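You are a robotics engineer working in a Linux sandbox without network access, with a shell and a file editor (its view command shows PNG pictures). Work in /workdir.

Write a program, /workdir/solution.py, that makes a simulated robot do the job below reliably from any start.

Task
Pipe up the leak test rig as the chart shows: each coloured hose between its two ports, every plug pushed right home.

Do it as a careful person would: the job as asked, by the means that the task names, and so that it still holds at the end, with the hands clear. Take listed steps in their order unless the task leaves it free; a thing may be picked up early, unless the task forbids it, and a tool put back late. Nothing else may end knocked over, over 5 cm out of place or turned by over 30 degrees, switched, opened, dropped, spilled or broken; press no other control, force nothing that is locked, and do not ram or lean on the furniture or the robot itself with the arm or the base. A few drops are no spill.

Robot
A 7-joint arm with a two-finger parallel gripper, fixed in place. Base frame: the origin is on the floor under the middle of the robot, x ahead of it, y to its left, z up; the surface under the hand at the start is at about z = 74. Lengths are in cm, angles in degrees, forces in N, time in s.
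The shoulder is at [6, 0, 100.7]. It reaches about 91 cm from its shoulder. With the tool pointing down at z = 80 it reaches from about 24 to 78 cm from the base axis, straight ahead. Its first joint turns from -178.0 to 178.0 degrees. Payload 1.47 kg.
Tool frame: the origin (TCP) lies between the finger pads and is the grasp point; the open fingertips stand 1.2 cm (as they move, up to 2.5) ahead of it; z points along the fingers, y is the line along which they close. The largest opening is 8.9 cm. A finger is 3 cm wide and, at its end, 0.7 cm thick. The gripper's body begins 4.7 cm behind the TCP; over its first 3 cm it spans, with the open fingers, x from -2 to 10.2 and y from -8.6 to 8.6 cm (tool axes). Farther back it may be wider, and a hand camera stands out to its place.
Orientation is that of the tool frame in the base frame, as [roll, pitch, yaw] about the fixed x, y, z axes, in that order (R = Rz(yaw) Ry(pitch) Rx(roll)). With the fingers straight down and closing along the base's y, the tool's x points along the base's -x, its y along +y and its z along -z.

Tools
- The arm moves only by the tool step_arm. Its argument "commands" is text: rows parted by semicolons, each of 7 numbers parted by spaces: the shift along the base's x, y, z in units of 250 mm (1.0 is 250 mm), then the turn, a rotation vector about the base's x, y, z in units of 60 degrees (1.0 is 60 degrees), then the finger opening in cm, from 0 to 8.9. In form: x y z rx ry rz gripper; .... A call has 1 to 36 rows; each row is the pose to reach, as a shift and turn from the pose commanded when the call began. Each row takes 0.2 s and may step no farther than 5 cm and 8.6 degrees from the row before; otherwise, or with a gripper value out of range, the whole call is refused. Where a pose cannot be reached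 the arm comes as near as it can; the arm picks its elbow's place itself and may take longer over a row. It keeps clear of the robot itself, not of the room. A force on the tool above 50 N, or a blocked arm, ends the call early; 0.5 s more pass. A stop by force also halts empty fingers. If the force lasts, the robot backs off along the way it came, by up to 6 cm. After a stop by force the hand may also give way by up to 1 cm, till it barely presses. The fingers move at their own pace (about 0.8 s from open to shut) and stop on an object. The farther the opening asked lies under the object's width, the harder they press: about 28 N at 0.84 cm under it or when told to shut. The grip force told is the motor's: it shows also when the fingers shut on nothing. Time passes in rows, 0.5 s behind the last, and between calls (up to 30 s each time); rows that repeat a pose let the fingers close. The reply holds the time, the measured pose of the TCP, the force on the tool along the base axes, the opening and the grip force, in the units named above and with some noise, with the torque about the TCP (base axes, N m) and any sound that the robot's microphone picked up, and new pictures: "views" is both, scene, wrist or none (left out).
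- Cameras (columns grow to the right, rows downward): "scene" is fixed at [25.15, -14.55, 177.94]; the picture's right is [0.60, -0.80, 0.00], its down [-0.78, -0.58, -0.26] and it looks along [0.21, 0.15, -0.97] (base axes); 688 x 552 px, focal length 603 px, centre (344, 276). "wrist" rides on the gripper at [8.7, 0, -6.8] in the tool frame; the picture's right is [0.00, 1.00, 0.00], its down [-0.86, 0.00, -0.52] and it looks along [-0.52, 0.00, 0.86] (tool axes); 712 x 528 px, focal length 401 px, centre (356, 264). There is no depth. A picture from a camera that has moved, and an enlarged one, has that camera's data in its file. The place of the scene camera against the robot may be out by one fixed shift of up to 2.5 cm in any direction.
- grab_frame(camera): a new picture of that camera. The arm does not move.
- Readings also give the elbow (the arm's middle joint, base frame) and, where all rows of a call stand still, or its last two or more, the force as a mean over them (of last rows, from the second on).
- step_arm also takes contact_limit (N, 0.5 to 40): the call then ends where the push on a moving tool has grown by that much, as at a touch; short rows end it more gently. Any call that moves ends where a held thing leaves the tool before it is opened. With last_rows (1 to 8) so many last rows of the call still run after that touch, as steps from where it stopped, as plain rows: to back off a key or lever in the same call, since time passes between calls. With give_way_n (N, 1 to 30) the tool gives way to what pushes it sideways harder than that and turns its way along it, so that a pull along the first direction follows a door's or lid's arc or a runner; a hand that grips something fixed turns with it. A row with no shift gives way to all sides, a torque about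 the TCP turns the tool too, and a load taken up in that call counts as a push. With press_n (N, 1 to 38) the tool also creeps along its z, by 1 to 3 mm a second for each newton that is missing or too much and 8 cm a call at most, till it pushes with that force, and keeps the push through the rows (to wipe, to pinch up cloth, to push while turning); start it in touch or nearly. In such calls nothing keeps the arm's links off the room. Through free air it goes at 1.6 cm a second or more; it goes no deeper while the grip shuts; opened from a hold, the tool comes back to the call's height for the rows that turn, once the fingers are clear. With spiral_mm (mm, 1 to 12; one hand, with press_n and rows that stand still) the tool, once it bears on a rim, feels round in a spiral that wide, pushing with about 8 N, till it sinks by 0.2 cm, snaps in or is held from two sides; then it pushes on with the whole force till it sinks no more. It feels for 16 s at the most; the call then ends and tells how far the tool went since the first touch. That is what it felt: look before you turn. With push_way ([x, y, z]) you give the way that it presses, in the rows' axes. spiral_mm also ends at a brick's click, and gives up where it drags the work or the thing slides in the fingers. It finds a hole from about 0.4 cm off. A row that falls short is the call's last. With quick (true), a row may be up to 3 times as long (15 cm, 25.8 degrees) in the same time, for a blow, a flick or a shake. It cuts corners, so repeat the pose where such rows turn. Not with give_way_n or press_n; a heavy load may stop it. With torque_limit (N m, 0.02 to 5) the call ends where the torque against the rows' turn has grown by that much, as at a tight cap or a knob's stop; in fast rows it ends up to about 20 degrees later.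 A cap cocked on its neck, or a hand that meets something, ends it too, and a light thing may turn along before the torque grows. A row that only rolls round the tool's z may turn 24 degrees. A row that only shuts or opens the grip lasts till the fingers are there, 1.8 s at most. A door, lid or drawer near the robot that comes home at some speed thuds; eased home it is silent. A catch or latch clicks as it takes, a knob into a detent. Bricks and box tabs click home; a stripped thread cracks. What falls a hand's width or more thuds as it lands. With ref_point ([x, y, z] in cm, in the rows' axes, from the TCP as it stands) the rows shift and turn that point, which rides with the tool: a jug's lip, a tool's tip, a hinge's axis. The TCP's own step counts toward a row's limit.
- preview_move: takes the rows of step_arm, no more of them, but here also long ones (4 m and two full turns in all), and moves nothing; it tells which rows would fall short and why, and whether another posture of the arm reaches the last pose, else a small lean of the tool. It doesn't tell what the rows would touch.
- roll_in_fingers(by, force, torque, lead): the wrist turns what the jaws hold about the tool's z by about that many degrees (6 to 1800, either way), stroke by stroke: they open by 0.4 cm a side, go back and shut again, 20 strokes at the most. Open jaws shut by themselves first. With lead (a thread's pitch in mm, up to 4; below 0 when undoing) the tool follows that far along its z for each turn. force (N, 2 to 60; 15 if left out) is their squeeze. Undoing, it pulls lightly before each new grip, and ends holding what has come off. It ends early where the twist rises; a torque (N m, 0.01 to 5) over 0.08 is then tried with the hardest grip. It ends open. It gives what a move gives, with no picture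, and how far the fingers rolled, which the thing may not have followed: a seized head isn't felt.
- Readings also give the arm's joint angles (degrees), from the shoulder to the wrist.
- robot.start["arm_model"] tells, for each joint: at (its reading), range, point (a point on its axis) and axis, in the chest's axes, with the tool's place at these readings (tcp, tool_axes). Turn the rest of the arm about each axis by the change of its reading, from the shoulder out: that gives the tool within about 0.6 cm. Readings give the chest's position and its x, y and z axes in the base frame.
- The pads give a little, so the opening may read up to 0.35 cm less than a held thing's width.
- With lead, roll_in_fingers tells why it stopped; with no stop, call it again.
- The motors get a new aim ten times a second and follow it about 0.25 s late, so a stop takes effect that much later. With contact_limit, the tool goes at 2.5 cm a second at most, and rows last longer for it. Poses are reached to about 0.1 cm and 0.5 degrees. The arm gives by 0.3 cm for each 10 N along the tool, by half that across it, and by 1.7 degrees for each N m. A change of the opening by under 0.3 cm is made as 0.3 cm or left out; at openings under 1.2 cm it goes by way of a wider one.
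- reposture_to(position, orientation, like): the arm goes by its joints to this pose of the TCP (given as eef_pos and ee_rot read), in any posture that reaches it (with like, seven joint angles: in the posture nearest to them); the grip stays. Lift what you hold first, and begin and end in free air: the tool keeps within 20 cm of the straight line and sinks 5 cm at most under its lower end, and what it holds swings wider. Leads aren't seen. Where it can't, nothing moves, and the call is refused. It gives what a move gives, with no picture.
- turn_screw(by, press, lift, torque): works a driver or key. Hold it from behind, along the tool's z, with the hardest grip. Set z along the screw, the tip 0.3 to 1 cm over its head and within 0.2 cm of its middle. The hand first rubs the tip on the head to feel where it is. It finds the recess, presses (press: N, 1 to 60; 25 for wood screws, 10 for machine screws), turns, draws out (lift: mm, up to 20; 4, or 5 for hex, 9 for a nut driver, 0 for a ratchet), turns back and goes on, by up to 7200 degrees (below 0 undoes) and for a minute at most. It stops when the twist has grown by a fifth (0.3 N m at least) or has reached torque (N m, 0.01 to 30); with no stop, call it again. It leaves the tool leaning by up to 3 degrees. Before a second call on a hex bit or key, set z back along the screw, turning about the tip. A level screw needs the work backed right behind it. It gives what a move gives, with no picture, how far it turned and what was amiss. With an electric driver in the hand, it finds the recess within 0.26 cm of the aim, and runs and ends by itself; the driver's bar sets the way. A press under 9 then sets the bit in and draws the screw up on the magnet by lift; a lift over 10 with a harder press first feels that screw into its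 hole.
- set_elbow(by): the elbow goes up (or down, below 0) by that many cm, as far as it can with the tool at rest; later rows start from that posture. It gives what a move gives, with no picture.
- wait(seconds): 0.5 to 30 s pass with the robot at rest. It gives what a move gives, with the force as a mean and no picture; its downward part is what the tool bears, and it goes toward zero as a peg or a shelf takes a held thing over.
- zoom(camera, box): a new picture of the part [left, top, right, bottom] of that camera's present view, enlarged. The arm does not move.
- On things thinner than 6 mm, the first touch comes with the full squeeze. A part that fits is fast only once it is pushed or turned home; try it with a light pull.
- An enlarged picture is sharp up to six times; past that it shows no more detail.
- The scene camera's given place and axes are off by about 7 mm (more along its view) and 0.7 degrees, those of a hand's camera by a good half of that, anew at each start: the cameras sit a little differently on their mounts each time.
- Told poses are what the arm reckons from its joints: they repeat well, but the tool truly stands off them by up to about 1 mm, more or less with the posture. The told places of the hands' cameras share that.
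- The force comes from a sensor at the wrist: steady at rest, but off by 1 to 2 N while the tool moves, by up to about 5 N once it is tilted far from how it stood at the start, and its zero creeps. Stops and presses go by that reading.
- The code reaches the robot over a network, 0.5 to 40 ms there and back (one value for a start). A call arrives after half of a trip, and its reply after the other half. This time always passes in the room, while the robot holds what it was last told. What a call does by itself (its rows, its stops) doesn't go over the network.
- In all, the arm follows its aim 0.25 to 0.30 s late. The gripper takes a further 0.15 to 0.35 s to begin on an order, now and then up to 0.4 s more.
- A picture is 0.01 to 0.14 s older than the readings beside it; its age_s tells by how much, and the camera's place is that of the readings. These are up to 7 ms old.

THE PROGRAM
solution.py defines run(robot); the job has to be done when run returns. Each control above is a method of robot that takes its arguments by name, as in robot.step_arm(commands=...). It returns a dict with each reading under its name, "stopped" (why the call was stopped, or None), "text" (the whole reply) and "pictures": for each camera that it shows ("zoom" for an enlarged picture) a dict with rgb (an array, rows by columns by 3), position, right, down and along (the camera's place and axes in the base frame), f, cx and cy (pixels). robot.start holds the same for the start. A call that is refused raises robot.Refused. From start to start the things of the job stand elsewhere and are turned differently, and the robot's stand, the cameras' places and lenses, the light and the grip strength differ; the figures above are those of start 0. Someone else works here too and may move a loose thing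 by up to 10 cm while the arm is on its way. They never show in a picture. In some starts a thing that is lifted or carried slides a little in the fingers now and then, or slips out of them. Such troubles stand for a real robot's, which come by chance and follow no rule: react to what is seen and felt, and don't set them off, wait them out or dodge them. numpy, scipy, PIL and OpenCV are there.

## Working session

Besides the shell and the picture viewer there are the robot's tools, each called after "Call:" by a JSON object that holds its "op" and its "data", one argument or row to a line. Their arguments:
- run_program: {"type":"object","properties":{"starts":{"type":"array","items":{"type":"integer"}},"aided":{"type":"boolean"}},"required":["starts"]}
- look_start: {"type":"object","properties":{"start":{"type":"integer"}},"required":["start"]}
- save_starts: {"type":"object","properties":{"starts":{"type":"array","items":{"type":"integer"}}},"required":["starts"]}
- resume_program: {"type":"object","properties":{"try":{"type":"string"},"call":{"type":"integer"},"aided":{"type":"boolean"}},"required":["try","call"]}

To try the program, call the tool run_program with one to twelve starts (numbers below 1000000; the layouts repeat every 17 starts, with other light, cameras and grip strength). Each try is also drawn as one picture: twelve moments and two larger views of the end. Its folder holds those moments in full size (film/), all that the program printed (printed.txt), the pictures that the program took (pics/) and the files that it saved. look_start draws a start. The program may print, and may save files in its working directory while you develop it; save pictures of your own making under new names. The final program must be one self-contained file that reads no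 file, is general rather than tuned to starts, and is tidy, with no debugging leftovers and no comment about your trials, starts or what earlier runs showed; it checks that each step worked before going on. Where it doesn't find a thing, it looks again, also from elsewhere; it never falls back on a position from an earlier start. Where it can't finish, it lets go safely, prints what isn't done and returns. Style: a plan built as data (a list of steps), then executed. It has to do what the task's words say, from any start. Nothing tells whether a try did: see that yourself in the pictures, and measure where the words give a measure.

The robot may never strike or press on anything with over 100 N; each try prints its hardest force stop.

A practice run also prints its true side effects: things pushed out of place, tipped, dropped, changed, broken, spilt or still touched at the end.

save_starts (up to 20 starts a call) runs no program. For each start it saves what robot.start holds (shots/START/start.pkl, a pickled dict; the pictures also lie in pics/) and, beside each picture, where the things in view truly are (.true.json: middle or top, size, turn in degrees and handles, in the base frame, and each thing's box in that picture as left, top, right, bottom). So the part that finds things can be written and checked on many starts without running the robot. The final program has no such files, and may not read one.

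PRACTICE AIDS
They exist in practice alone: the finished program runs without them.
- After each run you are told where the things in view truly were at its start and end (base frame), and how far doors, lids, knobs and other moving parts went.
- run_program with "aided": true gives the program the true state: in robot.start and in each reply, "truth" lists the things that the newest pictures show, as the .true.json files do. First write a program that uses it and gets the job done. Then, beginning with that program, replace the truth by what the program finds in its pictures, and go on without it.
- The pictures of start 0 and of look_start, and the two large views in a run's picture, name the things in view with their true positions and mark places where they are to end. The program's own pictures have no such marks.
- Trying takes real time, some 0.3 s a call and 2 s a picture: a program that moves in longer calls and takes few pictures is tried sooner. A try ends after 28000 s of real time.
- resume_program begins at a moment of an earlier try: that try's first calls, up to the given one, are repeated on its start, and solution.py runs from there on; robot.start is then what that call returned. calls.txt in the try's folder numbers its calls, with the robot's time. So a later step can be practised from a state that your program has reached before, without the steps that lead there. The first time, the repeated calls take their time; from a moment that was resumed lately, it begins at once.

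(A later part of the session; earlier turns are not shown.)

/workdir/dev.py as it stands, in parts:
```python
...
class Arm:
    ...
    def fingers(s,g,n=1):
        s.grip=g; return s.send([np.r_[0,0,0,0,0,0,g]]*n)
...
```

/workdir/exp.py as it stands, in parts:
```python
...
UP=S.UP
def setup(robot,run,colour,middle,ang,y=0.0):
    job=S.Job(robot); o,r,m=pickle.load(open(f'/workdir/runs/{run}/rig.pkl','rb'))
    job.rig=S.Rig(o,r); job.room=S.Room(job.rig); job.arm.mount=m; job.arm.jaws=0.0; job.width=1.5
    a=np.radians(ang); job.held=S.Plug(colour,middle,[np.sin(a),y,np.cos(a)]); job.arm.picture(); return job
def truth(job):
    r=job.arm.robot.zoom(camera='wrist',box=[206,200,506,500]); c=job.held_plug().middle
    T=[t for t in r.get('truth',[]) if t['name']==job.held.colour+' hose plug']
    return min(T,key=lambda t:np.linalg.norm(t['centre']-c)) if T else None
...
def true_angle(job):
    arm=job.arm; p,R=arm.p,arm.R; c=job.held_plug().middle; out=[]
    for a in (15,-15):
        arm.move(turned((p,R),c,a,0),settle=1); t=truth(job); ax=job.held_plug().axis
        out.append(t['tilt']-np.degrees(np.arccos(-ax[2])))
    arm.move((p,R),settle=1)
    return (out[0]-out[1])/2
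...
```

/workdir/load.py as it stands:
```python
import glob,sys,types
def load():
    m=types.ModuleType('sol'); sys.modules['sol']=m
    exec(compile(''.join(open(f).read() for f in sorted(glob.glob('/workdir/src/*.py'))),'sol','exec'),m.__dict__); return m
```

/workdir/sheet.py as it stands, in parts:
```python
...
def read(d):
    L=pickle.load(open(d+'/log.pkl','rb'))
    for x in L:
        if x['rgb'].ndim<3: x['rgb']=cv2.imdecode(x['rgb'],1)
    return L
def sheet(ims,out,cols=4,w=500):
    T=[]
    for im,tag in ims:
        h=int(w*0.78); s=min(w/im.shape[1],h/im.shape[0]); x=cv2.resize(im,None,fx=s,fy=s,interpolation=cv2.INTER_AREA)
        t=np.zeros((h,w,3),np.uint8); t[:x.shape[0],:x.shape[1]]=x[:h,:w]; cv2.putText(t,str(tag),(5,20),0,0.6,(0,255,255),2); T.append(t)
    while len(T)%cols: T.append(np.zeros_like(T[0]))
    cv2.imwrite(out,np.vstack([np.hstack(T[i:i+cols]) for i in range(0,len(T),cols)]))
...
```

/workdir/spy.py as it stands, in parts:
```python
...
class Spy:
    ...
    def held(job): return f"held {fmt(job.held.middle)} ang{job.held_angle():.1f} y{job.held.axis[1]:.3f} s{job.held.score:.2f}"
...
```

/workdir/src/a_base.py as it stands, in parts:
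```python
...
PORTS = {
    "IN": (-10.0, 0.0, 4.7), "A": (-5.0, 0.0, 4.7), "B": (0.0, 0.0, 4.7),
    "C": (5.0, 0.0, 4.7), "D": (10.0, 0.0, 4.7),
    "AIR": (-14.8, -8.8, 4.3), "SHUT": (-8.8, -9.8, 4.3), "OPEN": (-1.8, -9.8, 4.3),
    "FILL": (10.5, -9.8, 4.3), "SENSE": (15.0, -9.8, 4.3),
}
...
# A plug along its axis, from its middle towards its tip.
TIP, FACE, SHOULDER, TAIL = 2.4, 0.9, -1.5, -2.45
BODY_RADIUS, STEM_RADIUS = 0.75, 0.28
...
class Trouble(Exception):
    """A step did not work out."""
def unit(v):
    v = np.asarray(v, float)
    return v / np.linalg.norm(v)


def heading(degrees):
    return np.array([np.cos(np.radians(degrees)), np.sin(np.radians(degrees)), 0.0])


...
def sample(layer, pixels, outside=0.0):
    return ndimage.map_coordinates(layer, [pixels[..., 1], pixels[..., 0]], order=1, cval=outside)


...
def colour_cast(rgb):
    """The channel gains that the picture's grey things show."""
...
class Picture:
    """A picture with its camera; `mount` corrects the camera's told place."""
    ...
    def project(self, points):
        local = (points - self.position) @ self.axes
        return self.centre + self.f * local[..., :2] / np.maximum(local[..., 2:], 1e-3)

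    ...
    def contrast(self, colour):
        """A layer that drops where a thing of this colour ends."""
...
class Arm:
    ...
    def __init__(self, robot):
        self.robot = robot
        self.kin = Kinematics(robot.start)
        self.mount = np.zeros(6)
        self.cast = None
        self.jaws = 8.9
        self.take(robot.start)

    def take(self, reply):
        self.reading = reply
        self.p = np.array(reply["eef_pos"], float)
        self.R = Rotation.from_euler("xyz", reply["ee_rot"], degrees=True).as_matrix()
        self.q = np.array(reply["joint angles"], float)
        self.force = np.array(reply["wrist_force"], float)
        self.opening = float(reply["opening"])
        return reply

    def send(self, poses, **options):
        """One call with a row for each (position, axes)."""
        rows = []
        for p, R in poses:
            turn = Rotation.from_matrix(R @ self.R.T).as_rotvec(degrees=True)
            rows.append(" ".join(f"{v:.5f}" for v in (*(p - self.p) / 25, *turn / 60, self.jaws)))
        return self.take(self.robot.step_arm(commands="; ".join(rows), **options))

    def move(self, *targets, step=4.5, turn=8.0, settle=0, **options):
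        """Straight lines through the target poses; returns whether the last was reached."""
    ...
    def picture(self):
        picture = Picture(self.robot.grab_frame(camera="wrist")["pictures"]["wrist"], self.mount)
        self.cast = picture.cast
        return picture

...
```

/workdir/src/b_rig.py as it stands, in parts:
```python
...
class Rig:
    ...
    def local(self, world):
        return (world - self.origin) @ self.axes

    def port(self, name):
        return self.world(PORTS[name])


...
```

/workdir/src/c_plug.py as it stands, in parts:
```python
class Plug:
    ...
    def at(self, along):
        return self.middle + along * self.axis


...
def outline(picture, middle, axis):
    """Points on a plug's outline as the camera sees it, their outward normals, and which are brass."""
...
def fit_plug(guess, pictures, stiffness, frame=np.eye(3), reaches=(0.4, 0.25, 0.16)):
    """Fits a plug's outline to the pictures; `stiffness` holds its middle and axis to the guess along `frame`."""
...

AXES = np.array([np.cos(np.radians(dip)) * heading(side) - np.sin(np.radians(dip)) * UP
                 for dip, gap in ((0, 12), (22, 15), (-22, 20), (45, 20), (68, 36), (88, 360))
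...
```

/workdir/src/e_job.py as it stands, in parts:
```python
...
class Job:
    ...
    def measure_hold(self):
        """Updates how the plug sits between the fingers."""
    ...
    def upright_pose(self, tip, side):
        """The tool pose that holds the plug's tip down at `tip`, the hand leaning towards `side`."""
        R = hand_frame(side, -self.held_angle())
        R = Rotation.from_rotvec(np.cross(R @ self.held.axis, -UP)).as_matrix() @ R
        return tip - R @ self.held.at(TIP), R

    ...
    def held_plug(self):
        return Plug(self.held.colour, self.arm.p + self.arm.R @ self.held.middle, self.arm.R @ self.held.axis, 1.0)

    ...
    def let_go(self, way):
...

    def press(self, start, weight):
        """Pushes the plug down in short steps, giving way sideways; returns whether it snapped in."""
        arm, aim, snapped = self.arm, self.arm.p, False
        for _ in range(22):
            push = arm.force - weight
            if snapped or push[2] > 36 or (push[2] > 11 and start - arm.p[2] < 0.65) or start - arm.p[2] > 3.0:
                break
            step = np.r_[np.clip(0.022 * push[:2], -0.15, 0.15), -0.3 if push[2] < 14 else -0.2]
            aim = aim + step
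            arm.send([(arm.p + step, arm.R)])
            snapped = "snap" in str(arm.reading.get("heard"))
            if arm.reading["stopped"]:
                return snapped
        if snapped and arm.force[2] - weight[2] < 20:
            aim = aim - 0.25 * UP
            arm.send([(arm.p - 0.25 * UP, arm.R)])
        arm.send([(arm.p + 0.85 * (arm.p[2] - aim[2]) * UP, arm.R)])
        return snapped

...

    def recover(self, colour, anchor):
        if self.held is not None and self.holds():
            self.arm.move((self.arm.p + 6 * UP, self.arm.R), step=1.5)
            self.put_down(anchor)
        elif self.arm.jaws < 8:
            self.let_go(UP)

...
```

```bash
cd /workdir; python3 - <<'E'
p='src/e_job.py'; s=open(p).read()
a=s.index('    def press(self'); b=s.index('    def recover(self')
s=s[:a]+'''    def lean_on(self, weight, force, pivot=None, rock=np.zeros(3)):
        """One short step towards pushing down with `force` and no side load, rocking about `pivot`."""
        arm = self.arm
        push = arm.force - weight
        down = np.clip(0.05 * (force - push[2]), -0.5, 0.3)
        shift = np.r_[np.clip(0.045 * push[:2], -0.2, 0.2), -down]
        if push[2] > 3:
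            shift -= 0.25 * down * unit(arm.p * [1, 1, 0])
        turn = Rotation.from_rotvec(rock, degrees=True).as_matrix()
        pivot = arm.p if pivot is None else pivot
        arm.send([(pivot + turn @ (arm.p - pivot) + shift, turn @ arm.R)])
        if arm.reading["stopped"]:
            raise Trouble("the hand was stopped at the port")
        return (arm.force - weight)[2]

    def unload(self, weight):
        for _ in range(4):
            if self.lean_on(weight, -3.0) < 4:
                break

    def enter(self, mouth, side, weight):
        """Sets the plug's stem into the bore; where it meets the rim, the plug has turned in the fingers."""
        arm, measured = self.arm, self.held
        for turned in (2, 9, -5, 16, -12, 23):
            axis = Rotation.from_euler("y", turned, degrees=True).apply(measured.axis)
            self.held = Plug(measured.colour, measured.at(-0.9) + 0.9 * axis, axis)
            p, R = self.upright_pose(mouth + 0.4 * UP, side)
            arm.move((p, R), step=1.5, settle=1)
            for _ in range(9):
                if self.lean_on(weight, 14.0) > 8.5 or arm.p[2] < p[2] - 1.2:
                    break
            if arm.p[2] < p[2] - 0.8:
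                return np.degrees((arm.p - p) @ np.cross(R[:, 1], UP) / 4.7)
            self.unload(weight)
            arm.move((arm.p + 0.5 * UP, arm.R))
        self.held = measured
        raise Trouble("the plug does not find the bore")

    def rock_home(self, mouth, weight, lean):
        """Pushes firmly and rocks the plug in a widening spiral till it stands straight enough to snap in."""
        arm, pivot = self.arm, mouth - 0.5 * UP
        axes = np.array([arm.R[:, 1], np.cross(arm.R[:, 1], UP)])
        radii = 1.7 * np.sqrt(np.r_[0, 0, 0, 0, 0, 1:30])
        tilts = radii[:, None] * np.column_stack([1.15 * np.cos(2.1 * radii - 3.5), 0.85 * np.sin(2.1 * radii - 3.5)]) + [lean, 0]
        top, snaps = arm.p[2], arm.heard.count("snap")
        for i, rock in enumerate(np.diff(tilts, axis=0, prepend=0) @ axes):
            self.lean_on(weight, 20.0 if i < 20 else 22.0, pivot, rock)
            if arm.heard.count("snap") > snaps:
                for rock in np.array([(0, 0), (1.2, 0), (-1.2, 1.2), (-1.2, -1.2), (1.2, -1.2), (0, 1.2)]) @ axes:
                    self.lean_on(weight, 21.0, pivot, rock)
                return True
            if arm.p[2] < top - 1.5:
                break
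        return False

    def push_home(self, port, side):
        arm, mouth = self.arm, self.rig.port(port)
        self.measure_hold()
        arm.move(self.upright_pose(mouth + 1.0 * UP, side), step=1.5, settle=2)
        weight = np.array(arm.reading.get("mean force", arm.force), float)
        home = self.rock_home(mouth, weight, self.enter(mouth, side, weight))
        self.unload(weight)
        if not home:
            raise Trouble("the plug did not snap in")
        self.room.filled.add(port)
        self.let_go(unit(heading(side) + 0.8 * UP))

'''+s[b:]
s=s.replace("R = Rotation.from_rotvec(np.cross(R @ self.held.axis, -UP)).as_matrix() @ R","R = Rotation.from_rotvec(0.5 * np.cross(R @ self.held.axis, -UP)).as_matrix() @ R")
open(p,'w').write(s)
p='src/a_base.py'; s=open(p).read()
s=s.replace('''        self.jaws = 8.9
''','''        self.jaws = 8.9
        self.heard = ""
''').replace('''        self.opening = float(reply["opening"])
''','''        self.opening = float(reply["opening"])
        self.heard += str(reply.get("heard") or "")
''')
open(p,'w').write(s)
E
cat >> exp.py <<'E'
def trial(job,port,side,da=0,slide=0):
    arm,rig=job.arm,job.rig; mouth=rig.port(port); log=[]
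    job.measure_hold(); e=true_angle(job); h=job.held
    g=h.at(-0.9); ax=Ro.from_rotvec([0,np.radians(e),0]).apply(h.axis); good=S.Plug(h.colour,g+0.9*ax,ax)
    ax=Ro.from_rotvec([0,np.radians(-da),0]).apply(good.axis); job.held=S.Plug(h.colour,g+0.9*ax+slide*np.cross(ax,[0,1,0]),ax)
    f=S.Job.lean_on
    def spy(w,force,*a):
        r=f(job,w,force,*a); tip=job.held_plug().at(2.4)
        if r>6: log.append(f"{(tip-mouth)[2]:.2f}|{r:.0f}"+('S' if arm.reading.get('heard') else ''))
        return r
    job.lean_on=spy
    arm.move(job.upright_pose(mouth+1.0*UP,side),step=1.5,settle=2); w=np.array(arm.reading.get('mean force',arm.force))
    try:
        lean=job.enter(mouth,side,w); t=truth(job); log.append(f'[in lean {lean:.1f} tilt {t["tilt"]}]'); ok=job.rock_home(mouth,w,lean)
    except S.Trouble as x: ok=x
    t=truth(job); job.unload(w)
    print(f'da{da} sl{slide} e{e:.1f} held',np.round(h.middle,2),round(h.axis[1],3),ok,' '.join(log),'true',np.round(rig.local(np.array(t['centre']))-S.PORTS[port],2),t['tilt'],np.round(arm.force-w))
    arm.move((arm.p+2.5*UP,arm.R),step=0.25); job.held=good; arm.move(job.upright_pose(mouth+4*UP,side))
E
cat > solution.py <<'E'
import sys
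sys.path.insert(0,'/workdir')
from exp import *
def run(robot):
    job=setup(robot,'014_start13','blue',[-0.6,0,2.9],30.3); side=job.rig.right
    for da,sl in ((2,0),(6,0),(-2,0),(12,0),(-8,0),(2,0.4),(2,-0.4)): trial(job,'AIR',side,da,sl)
E
grep -n 'pic#.*zoom scene' runs/014_start8/trace.txt | head -2
```

```text
73:   48 pic#13 zoom scene
140:   101 pic#17 zoom scene
```

Call:
{"op": "resume_program", "data": {
  "try": "014_start13",
  "call": 79,
  "aided": true
}}

```text
start 13: the program ran to its end; ended at 443 s after 378 calls; force stops 9, the hardest at 76 N; side effects: blue hose b is still touched; picture: runs/017_start13/film.png
truly, at the start (base frame, cm): blue air hose middle [28.2, 54.1, 74.3]; blue hose plug middle [19.0, 51.1, 74.7], turned -80.0 degrees; blue hose plug middle [19.8, 47.0, 74.7], turned -80.0 degrees; red air hose middle [67.2, 22.5, 74.5]; red hose plug middle [56.2, 22.0, 74.7], turned -77.0 degrees; red hose plug middle [57.9, 17.4, 74.8], turned -74.0 degrees; yellow air hose middle [17.1, 58.3, 74.7]; yellow hose plug middle [7.7, 53.0, 74.7], turned -47.0 degrees; yellow hose plug middle [10.5, 49.9, 74.7], turned -47.0 degrees; green air hose middle [20.2, 70.3, 74.3]; green hose plug middle [14.7, 61.0, 74.7], turned -19.0 degrees; green hose plug middle [18.7, 59.6, 74.7], turned -19.0 degrees; white air hose middle [58.1, 18.1, 74.3]; white hose plug middle [47.4, 17.0, 74.7], turned -74.0 degrees; white hose plug middle [48.7, 13.0, 74.7], turned -73.0 degrees
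truly, at the end (base frame, cm): blue air hose middle [23.2, 46.4, 83.7]; blue hose plug middle [30.3, 39.9, 75.5], turned 22.0 degrees; blue hose plug middle [31.4, 48.9, 84.9], turned 51.0 degrees; red air hose middle [67.2, 22.5, 74.5]; red hose plug middle [56.2, 22.0, 74.7], turned -77.0 degrees; red hose plug middle [57.9, 17.4, 74.8], turned -74.0 degrees; yellow air hose middle [17.1, 58.3, 74.7]; yellow hose plug middle [7.7, 53.0, 74.7], turned -47.0 degrees; yellow hose plug middle [10.5, 49.9, 74.7], turned -47.0 degrees; green air hose middle [20.2, 70.3, 74.3]; white air hose middle [58.1, 18.1, 74.3]; white hose plug middle [47.4, 17.0, 74.7], turned -74.0 degrees; white hose plug middle [48.7, 13.0, 74.7], turned -73.0 degrees; hose chart middle [60.6, 62.0, 87.3], turned -31.0 degrees
da2 sl0 e1.8 held [-0.59 -0.    2.91] -0.004 True [in lean -0.0 tilt 1] -0.95|8 -1.02|11 -1.08|14 -1.14|18 -1.54|11S -1.54|17 -1.57|20 -1.59|20 -1.60|21 -1.62|20 -1.64|21 -1.64|13 -1.64|6 true [-0.02  0.1   0.91] 0 [ 2.  2. -0.]
da6 sl0 e0.1 held [-0.71 -0.02  2.76] -0.018 True -0.03|8 -0.05|12 -0.83|10 [in lean -1.5 tilt 3] -0.89|14 -0.89|19 -0.89|20 -0.90|19 -0.90|20 -1.01|18 -1.05|18 -1.07|20 -1.07|19 -1.09|20 -1.32|17 -1.46|17S -1.46|21 -1.48|19 -1.49|20 -1.46|23 -1.46|21 -1.47|21 -1.47|13 true [-0.09  0.03  1.01] 3 [1. 1. 1.]
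da-2 sl0 e2.1 held [-0.74  0.    2.74] 0.002 True -0.50|7 [in lean -0.8 tilt 2] -0.88|10 -0.92|13 -0.94|16 -0.99|20 -0.98|20 -1.09|18 -1.25|19 -1.19|20 -1.12|23 -1.12|19 -1.22|18 -1.35|17S -1.35|20 -1.39|19 -1.38|21 -1.34|24 -1.32|22 -1.32|20 -1.32|11 true [-0.09  0.03  1.01] 3 [1. 2. 3.]
da12 sl0 e0.7 held [-0.68 -0.02  2.75] -0.017 False -0.09|8 -0.08|10 -0.07|7 -0.08|11 -0.19|9 -0.09|8 -0.09|10 -0.35|8 -0.40|10 [in lean 2.5 tilt 29] -0.69|10 -1.01|8 -1.45|8 -1.67|8 -1.92|10 -2.07|12 true [-0.44 -0.04  0.91] 72 [0. 0. 0.]
da-8 sl0 e14.8 held [-0.52  0.02  2.89] 0.02 False 1.01|13 1.21|8 2.12|25 2.36|19 2.61|13 2.86|7 -0.39|7 -0.51|11 [in lean 1.5 tilt 29] -0.73|10 -0.75|16 -0.76|19 -0.76|19 -0.77|19 -0.82|19 -0.84|21 -0.79|23 -0.66|24 -0.80|15 -1.02|13 -1.21|15 -1.28|20 -1.21|20 -1.18|22 -0.89|27 -0.41|29 -0.03|28 0.04|23 -0.09|15 -0.59|12 -1.08|7 -1.17|12 -1.24|15 -1.33|19 -1.33|21 -1.26|21 -1.19|25 -1.16|23 -0.99|28 -0.47|32 0.07|33 0.45|33 0.70|28 0.93|21 1.15|16 1.38|10 true [ 0.05 -0.68  3.61] 36 [ 3. -1.  5.]
da2 sl0.4 e15.0 held [-0.55  0.04  2.55] 0.045 the hand was stopped at the port 1.81|14 2.04|9 1.69|9 0.88|8 0.73|12 1.70|8 1.58|13 -0.77|8 -0.93|12 [in lean 4.2 tilt 46] -1.04|11 -1.05|18 -1.05|19 -1.06|19 -1.05|21 -1.07|18 -1.08|20 -1.07|24 -1.05|22 -1.01|17 -1.03|17 -1.14|16 -1.17|20 -1.12|21 true [0.48 0.45 1.81] 46 [-1. -2. -7.]
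da2 sl-0.4 e3.0 held [-0.46  0.02  2.3 ] 0.02 the plug does not find the bore 1.07|8 1.28|7 1.42|15 1.58|10 1.73|6 0.26|7 0.12|10 1.45|7 true [0.05 1.58 3.81] 37 [ 1. -1. -3.]
```

```bash
cd /workdir; cat > t8.py <<'E'
from load import load; S=load()
import sys,re,pickle,numpy as np,sheet,cv2
from scipy.spatial.transform import Rotation as Ro
def cases(runs):
    for d in runs:
        L=sheet.read(d); mount=pickle.load(open(d+'/rig.pkl','rb'))[2]; T=open(d+'/trace.txt').read().splitlines()
        for i,l in enumerate(T):
            if l.startswith('> connect'): col=l.split()[2]
            if l.startswith('> pick'): skew=int(re.search(r'skew(-?\d+)',l).group(1))
            if l.startswith('> measure_hold') and ' s0.00' in l and i+1<len(T) and 'pic#' in T[i+1]:
                m=re.search(r'held \[([^]]*)\] ang([\d.]+)',l); mid=np.array([float(x) for x in m.group(1).split()]); a=np.radians(float(m.group(2)))
                k=int(re.search(r'pic#(\d+)',T[i+1]).group(1)); x=L[k]; w=[y for y in L[:k] if y['key']=='wrist'][-1]
                pic=S.Picture(x,mount,S.colour_cast(w['rgb'])); p=np.array(x['eef']); R=Ro.from_euler('xyz',x['rot'],degrees=True).as_matrix()
                tt=[t for t in x['truth'] or [] if t['name']==col+' hose plug']
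                if not tt: continue
                t=min(tt,key=lambda t:np.linalg.norm(t['centre']-p))
                yield dict(d=d,k=k,col=col,skew=skew,pic=pic,p=p,R=R,held=S.Plug(col,mid,[np.sin(a),0,np.cos(a)]),true=(np.array(t['centre'])-p)@R,tilt=t['tilt'],rgb=x['rgb'])
if __name__=='__main__':
    C=list(cases([f'runs/014_start{s}' for s in (0,8,10,13)])); ims=[]
    for c in C:
        p,R,h,pic=c['p'],c['R'],c['held'],c['pic']; guess=S.Plug(h.colour,p+R@h.middle,R@h.axis)
        sight=S.unit(guess.middle-pic.position); frame=np.column_stack([np.cross(R[:,1],sight),R[:,1],sight])
        f=S.fit_plug(guess,[pic],np.array([2,2,60,6,6,6.0]),frame); ax=f.axis@R
        d=np.degrees(np.arctan2(ax[0],ax[2])-np.arctan2(h.axis[0],h.axis[2])); y=np.degrees(ax[1]); n=np.cross([0,1,0],h.axis)
        e=np.sqrt(max(c['tilt']**2-y*y,0))
        print(c['d'][-2:],c['k'],c['col'][:3],'skew',c['skew'],f"s{f.score:.2f} est{d:5.1f} y{y:5.1f} true|{e:4.1f}| along{(c['true']-h.middle)@h.axis:5.2f} perp{(c['true']-h.middle)@n:5.2f} fitalong{((f.middle-p)@R-h.middle)@h.axis:5.2f}")
        if e>5.5 or f.score<0.5: ims.append((c['rgb'][...,::-1].copy(),f"{c['d'][-2:]} {c['k']} {e:.0f}"))
    sheet.sheet(ims,'my/sheet.png',5,380)
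E
python3 t8.py
```

```text
t0 11 blu skew 12 s0.91 est  1.7 y  4.5 true| 2.2| along 0.10 perp-0.04 fitalong 0.03
t0 17 blu skew 0 s0.89 est  0.4 y -0.4 true| 0.0| along 0.13 perp-0.07 fitalong-0.05
t0 23 red skew 12 s0.51 est -5.5 y  1.2 true|10.9| along 0.13 perp-0.21 fitalong-0.07
t0 65 yel skew 0 s0.93 est  0.2 y -1.0 true| 0.3| along-0.05 perp-0.02 fitalong-0.11
t0 71 yel skew 0 s0.93 est-15.1 y  1.9 true| 6.7| along 0.12 perp-0.34 fitalong-0.04
t0 105 gre skew 0 s0.62 est  3.8 y -1.3 true| 2.7| along-0.05 perp-0.06 fitalong-0.15
t0 111 whi skew 0 s0.28 est -0.4 y -3.2 true| 3.8| along 0.02 perp 0.00 fitalong-0.02
t0 119 whi skew 0 s0.32 est  1.9 y -0.4 true| 6.0| along 0.05 perp 0.05 fitalong 0.01
t8 14 blu skew -12 s0.94 est 10.8 y -8.5 true| 0.0| along 0.36 perp-0.05 fitalong 0.14
t8 33 blu skew 0 s0.94 est  4.2 y -5.6 true| 5.8| along-0.21 perp-0.36 fitalong-0.27
t8 41 blu skew -12 s0.92 est  5.4 y -1.5 true| 6.8| along 0.07 perp 0.02 fitalong 0.08
t8 52 red skew 12 s0.92 est  2.1 y -1.4 true| 4.8| along 0.26 perp 0.06 fitalong 0.34
t8 58 red skew 0 s0.53 est -6.1 y -1.7 true| 2.5| along 0.07 perp 0.02 fitalong 0.09
t8 67 yel skew -12 s0.95 est -2.1 y -6.3 true| 0.0| along 0.17 perp-0.03 fitalong 0.14
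t8 75 yel skew 0 s0.94 est  2.0 y -1.5 true| 2.6| along-0.18 perp-0.06 fitalong-0.12
t8 86 yel skew 0 s0.98 est  0.8 y  0.8 true| 1.8| along 0.09 perp-0.11 fitalong 0.04
t8 92 gre skew -12 s1.00 est  4.6 y -4.8 true| 5.1| along 0.02 perp-0.13 fitalong 0.03
t8 100 gre skew 12 s0.90 est 10.1 y  2.4 true| 4.4| along 0.03 perp-0.11 fitalong 0.08
10 10 blu skew 0 s0.94 est  0.3 y -0.1 true| 0.0| along-0.13 perp-0.08 fitalong-0.13
10 16 blu skew 12 s0.76 est  2.2 y  5.6 true| 2.2| along 0.15 perp-0.10 fitalong 0.11
10 25 red skew 0 s0.94 est -7.2 y -2.6 true| 1.5| along-0.17 perp-0.13 fitalong-0.08
10 45 red skew 12 s0.82 est -2.5 y  7.6 true| 2.6| along 0.02 perp-0.15 fitalong 0.05
10 51 yel skew -12 s0.96 est -2.7 y -6.4 true| 2.9| along 0.04 perp 0.04 fitalong 0.07
10 62 yel skew 0 s0.98 est -0.6 y  0.1 true| 4.0| along-0.03 perp-0.17 fitalong-0.04
10 68 yel skew 12 s0.92 est  2.0 y  5.2 true| 3.1| along 0.13 perp-0.15 fitalong 0.02
10 76 yel skew 0 s0.97 est  4.7 y  0.9 true| 6.9| along 0.04 perp-0.07 fitalong-0.02
10 82 gre skew 0 s0.74 est  9.5 y -0.2 true|11.0| along-0.16 perp 0.18 fitalong-0.09
10 93 gre skew -22 s0.02 est  8.2 y  5.0 true| 9.8| along 0.26 perp-0.01 fitalong-0.19
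10 101 gre skew 0 s0.89 est  2.2 y -0.2 true| 5.0| along-0.02 perp-0.14 fitalong-0.02
13 11 blu skew -22 s0.65 est  6.7 y -5.5 true| 9.5| along 0.18 perp-0.08 fitalong 0.16
13 19 blu skew 0 s0.88 est  1.8 y -0.7 true| 2.9| along 0.03 perp 0.02 fitalong 0.04
13 25 blu skew 0 s0.91 est  1.8 y  0.5 true| 3.0| along-0.07 perp-0.10 fitalong-0.09
13 34 red skew 0 s0.88 est -4.6 y -0.0 true| 3.0| along-0.19 perp-0.16 fitalong-0.13
13 40 red skew 0 s0.93 est  0.0 y  1.7 true| 2.5| along-0.12 perp-0.11 fitalong-0.16
13 46 yel skew 0 s0.84 est  1.2 y  1.0 true| 1.7| along-0.17 perp-0.16 fitalong-0.20
13 52 yel skew 12 s0.35 est -8.3 y  1.3 true|15.9| along 0.19 perp-0.25 fitalong 0.12
13 72 gre skew 0 s0.83 est 14.8 y -1.1 true| 3.8| along-0.28 perp-0.12 fitalong-0.22
13 78 gre skew 12 s0.77 est  1.2 y  3.9 true| 3.1| along 0.05 perp-0.10 fitalong-0.00
13 85 whi skew 0 s0.19 est -3.6 y -0.7 true| 2.9| along-0.15 perp-0.23 fitalong-0.09
13 91 whi skew 12 s0.18 est  9.5 y  6.0 true| 0.0| along 0.10 perp-0.13 fitalong-0.02
```

View /workdir/my/sheet.png

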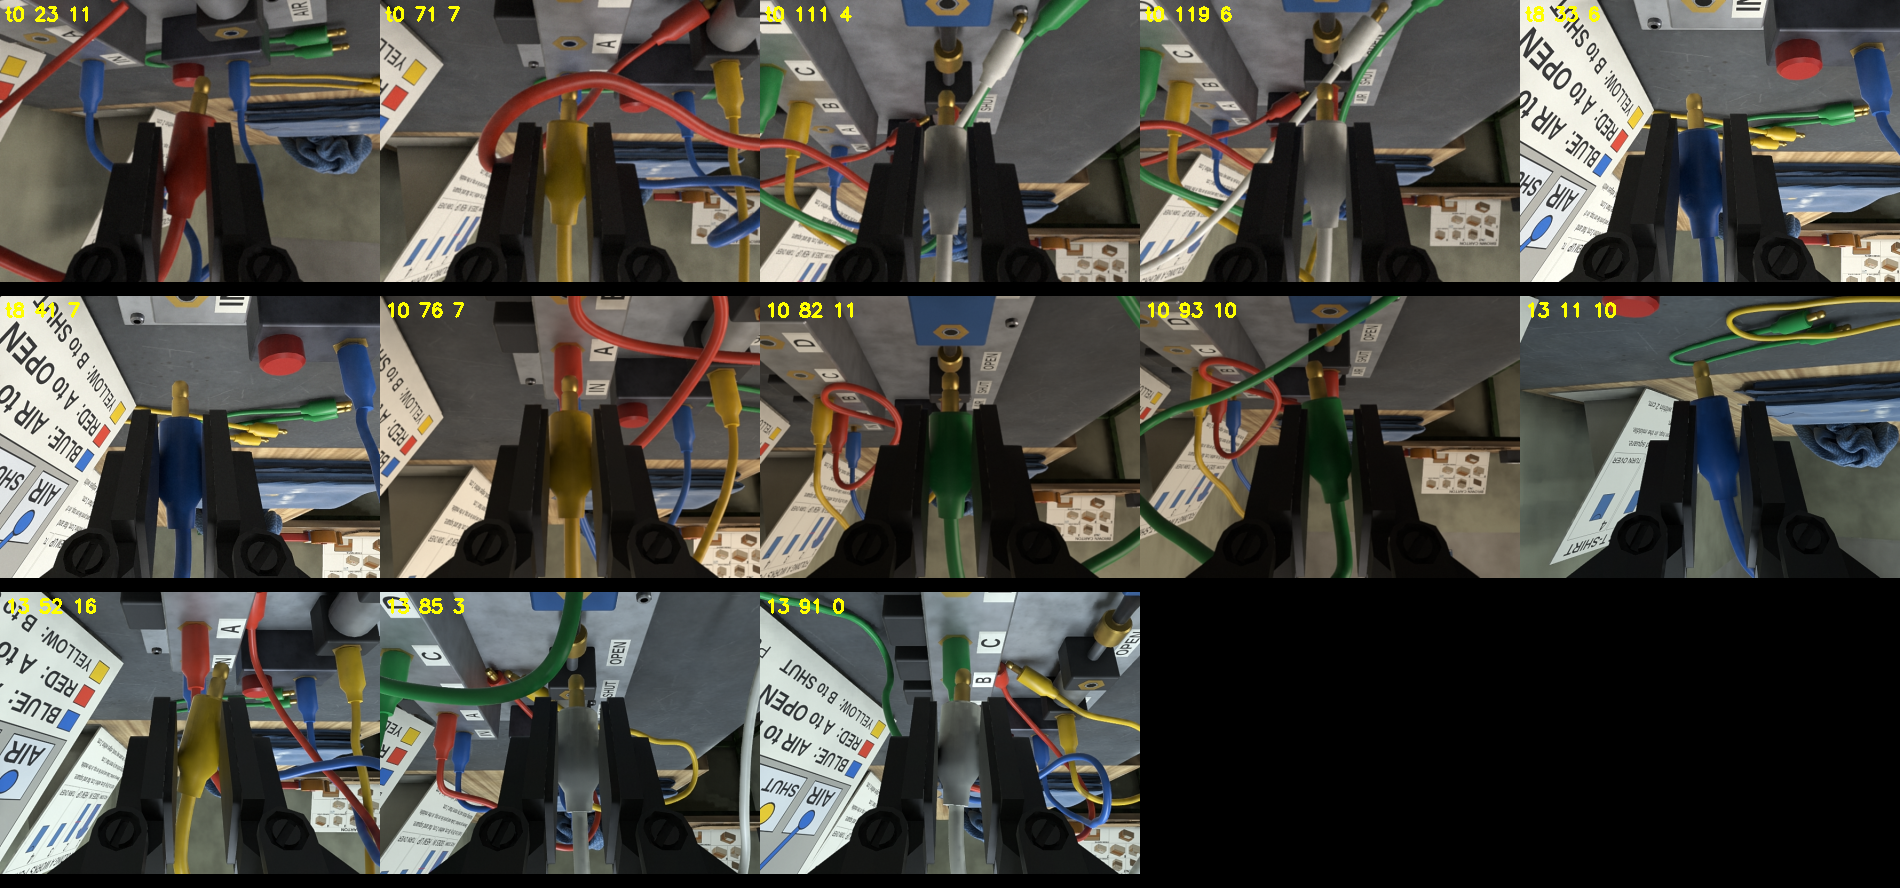

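```bash
cd /workdir; python3 - <<'E'
p='src/c_plug.py'; s=open(p).read()
a=s.index('AXES = np.array')
s=s[:a]+'''def fit_held(picture, held, p, R):
    """How a plug sits between the pads of a hand at (p, R): it may have slid along them and yawed."""
    ahead, pinch = unit(held.axis * [1, 0, 1]), held.at(PINCH) * [1, 0, 1]
    guess = Plug(held.colour, p + R @ pinch, R @ ahead)
    best, best_support = None, -1.0
    for yaw in np.radians(np.arange(-18, 18.1, 1.0)):
        axis = guess.axis * np.cos(yaw) + R[:, 1] * np.sin(yaw)
        points, normals, brass = outline(picture, guess.middle - PINCH * axis, axis)
        slides = np.arange(-0.9, 1.2, 0.06)
        points = points + slides[:, None, None] * axis
        inner, outer = picture.project(points - 0.06 * normals), picture.project(points + 0.06 * normals)
        step = np.linalg.norm([sample(layer, inner) - sample(layer, outer) for layer in np.sqrt(cv2.split(picture.image))], axis=0)
        drop = np.where(brass, *(sample(picture.contrast(c), inner) - sample(picture.contrast(c), outer)
                                 for c in ("brass", held.colour)))
        weights = np.where(brass, 2.0, 1.0) * (1 + np.abs(normals @ axis))
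        support = (np.minimum(step, 2.5) + np.clip(drop, -1, 2)) @ weights / weights.sum() - 0.25 * slides ** 2 - 1.5 * yaw ** 2
        if support.max() > best_support:
            best_support, slide = support.max(), slides[support.argmax()]
            best = Plug(held.colour, pinch + (slide - PINCH) * axis @ R, axis @ R, best_support)
    return best


'''+s[a:]
open(p,'w').write(s)
p='src/a_base.py'; s=open(p).read()
s=s.replace("TIP, FACE, SHOULDER, TAIL = 2.4, 0.9, -1.5, -2.45","TIP, FACE, PINCH, SHOULDER = 2.4, 0.9, -0.9, -1.5")
open(p,'w').write(s)
E
grep -n TAIL src/*.py; cat > t9.py <<'E'
from t8 import *
import time
C=list(cases(sys.argv[1:] or [f'runs/014_start{s}' for s in (0,8,10,13)])); ims=[]; E=[]
for c in C:
    p,R,h,pic=c['p'],c['R'],c['held'],c['pic']; n=np.cross([0,1,0],h.axis)
    h2=S.Plug(h.colour,h.middle-0.1*n,Ro.from_euler('y',2,degrees=True).apply(h.axis))
    t0=time.time(); f=S.fit_held(pic,h2,p,R); y=np.degrees(np.arcsin(f.axis[1])); d=f.middle-c['true']
    E.append([d@h.axis,d[1],d@n]); e=np.sqrt(max(c['tilt']**2-y*y,0))
    im=c['rgb'][...,::-1].copy()
    for q in pic.project(S.outline(pic,p+R@f.middle,R@f.axis)[0]): cv2.circle(im,tuple(np.round(q).astype(int)),4,(0,255,255),-1)
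    ims.append((im[90:500,170:540],f"{f.score:.1f} y{y:.0f} t{c['tilt']} {d@h.axis:.2f}"))
print(np.round(np.mean(E,0),2),np.round(np.std(E,0),2),np.round(np.abs(E).max(0),2),time.time()-t0)
sheet.sheet(ims,'my/sheet.png',8,240)
E
python3 t9.py
```

```text
[ 0.   -0.01 -0.01] [0.11 0.05 0.1 ] [0.58 0.14 0.27] 0.18207883834838867
```

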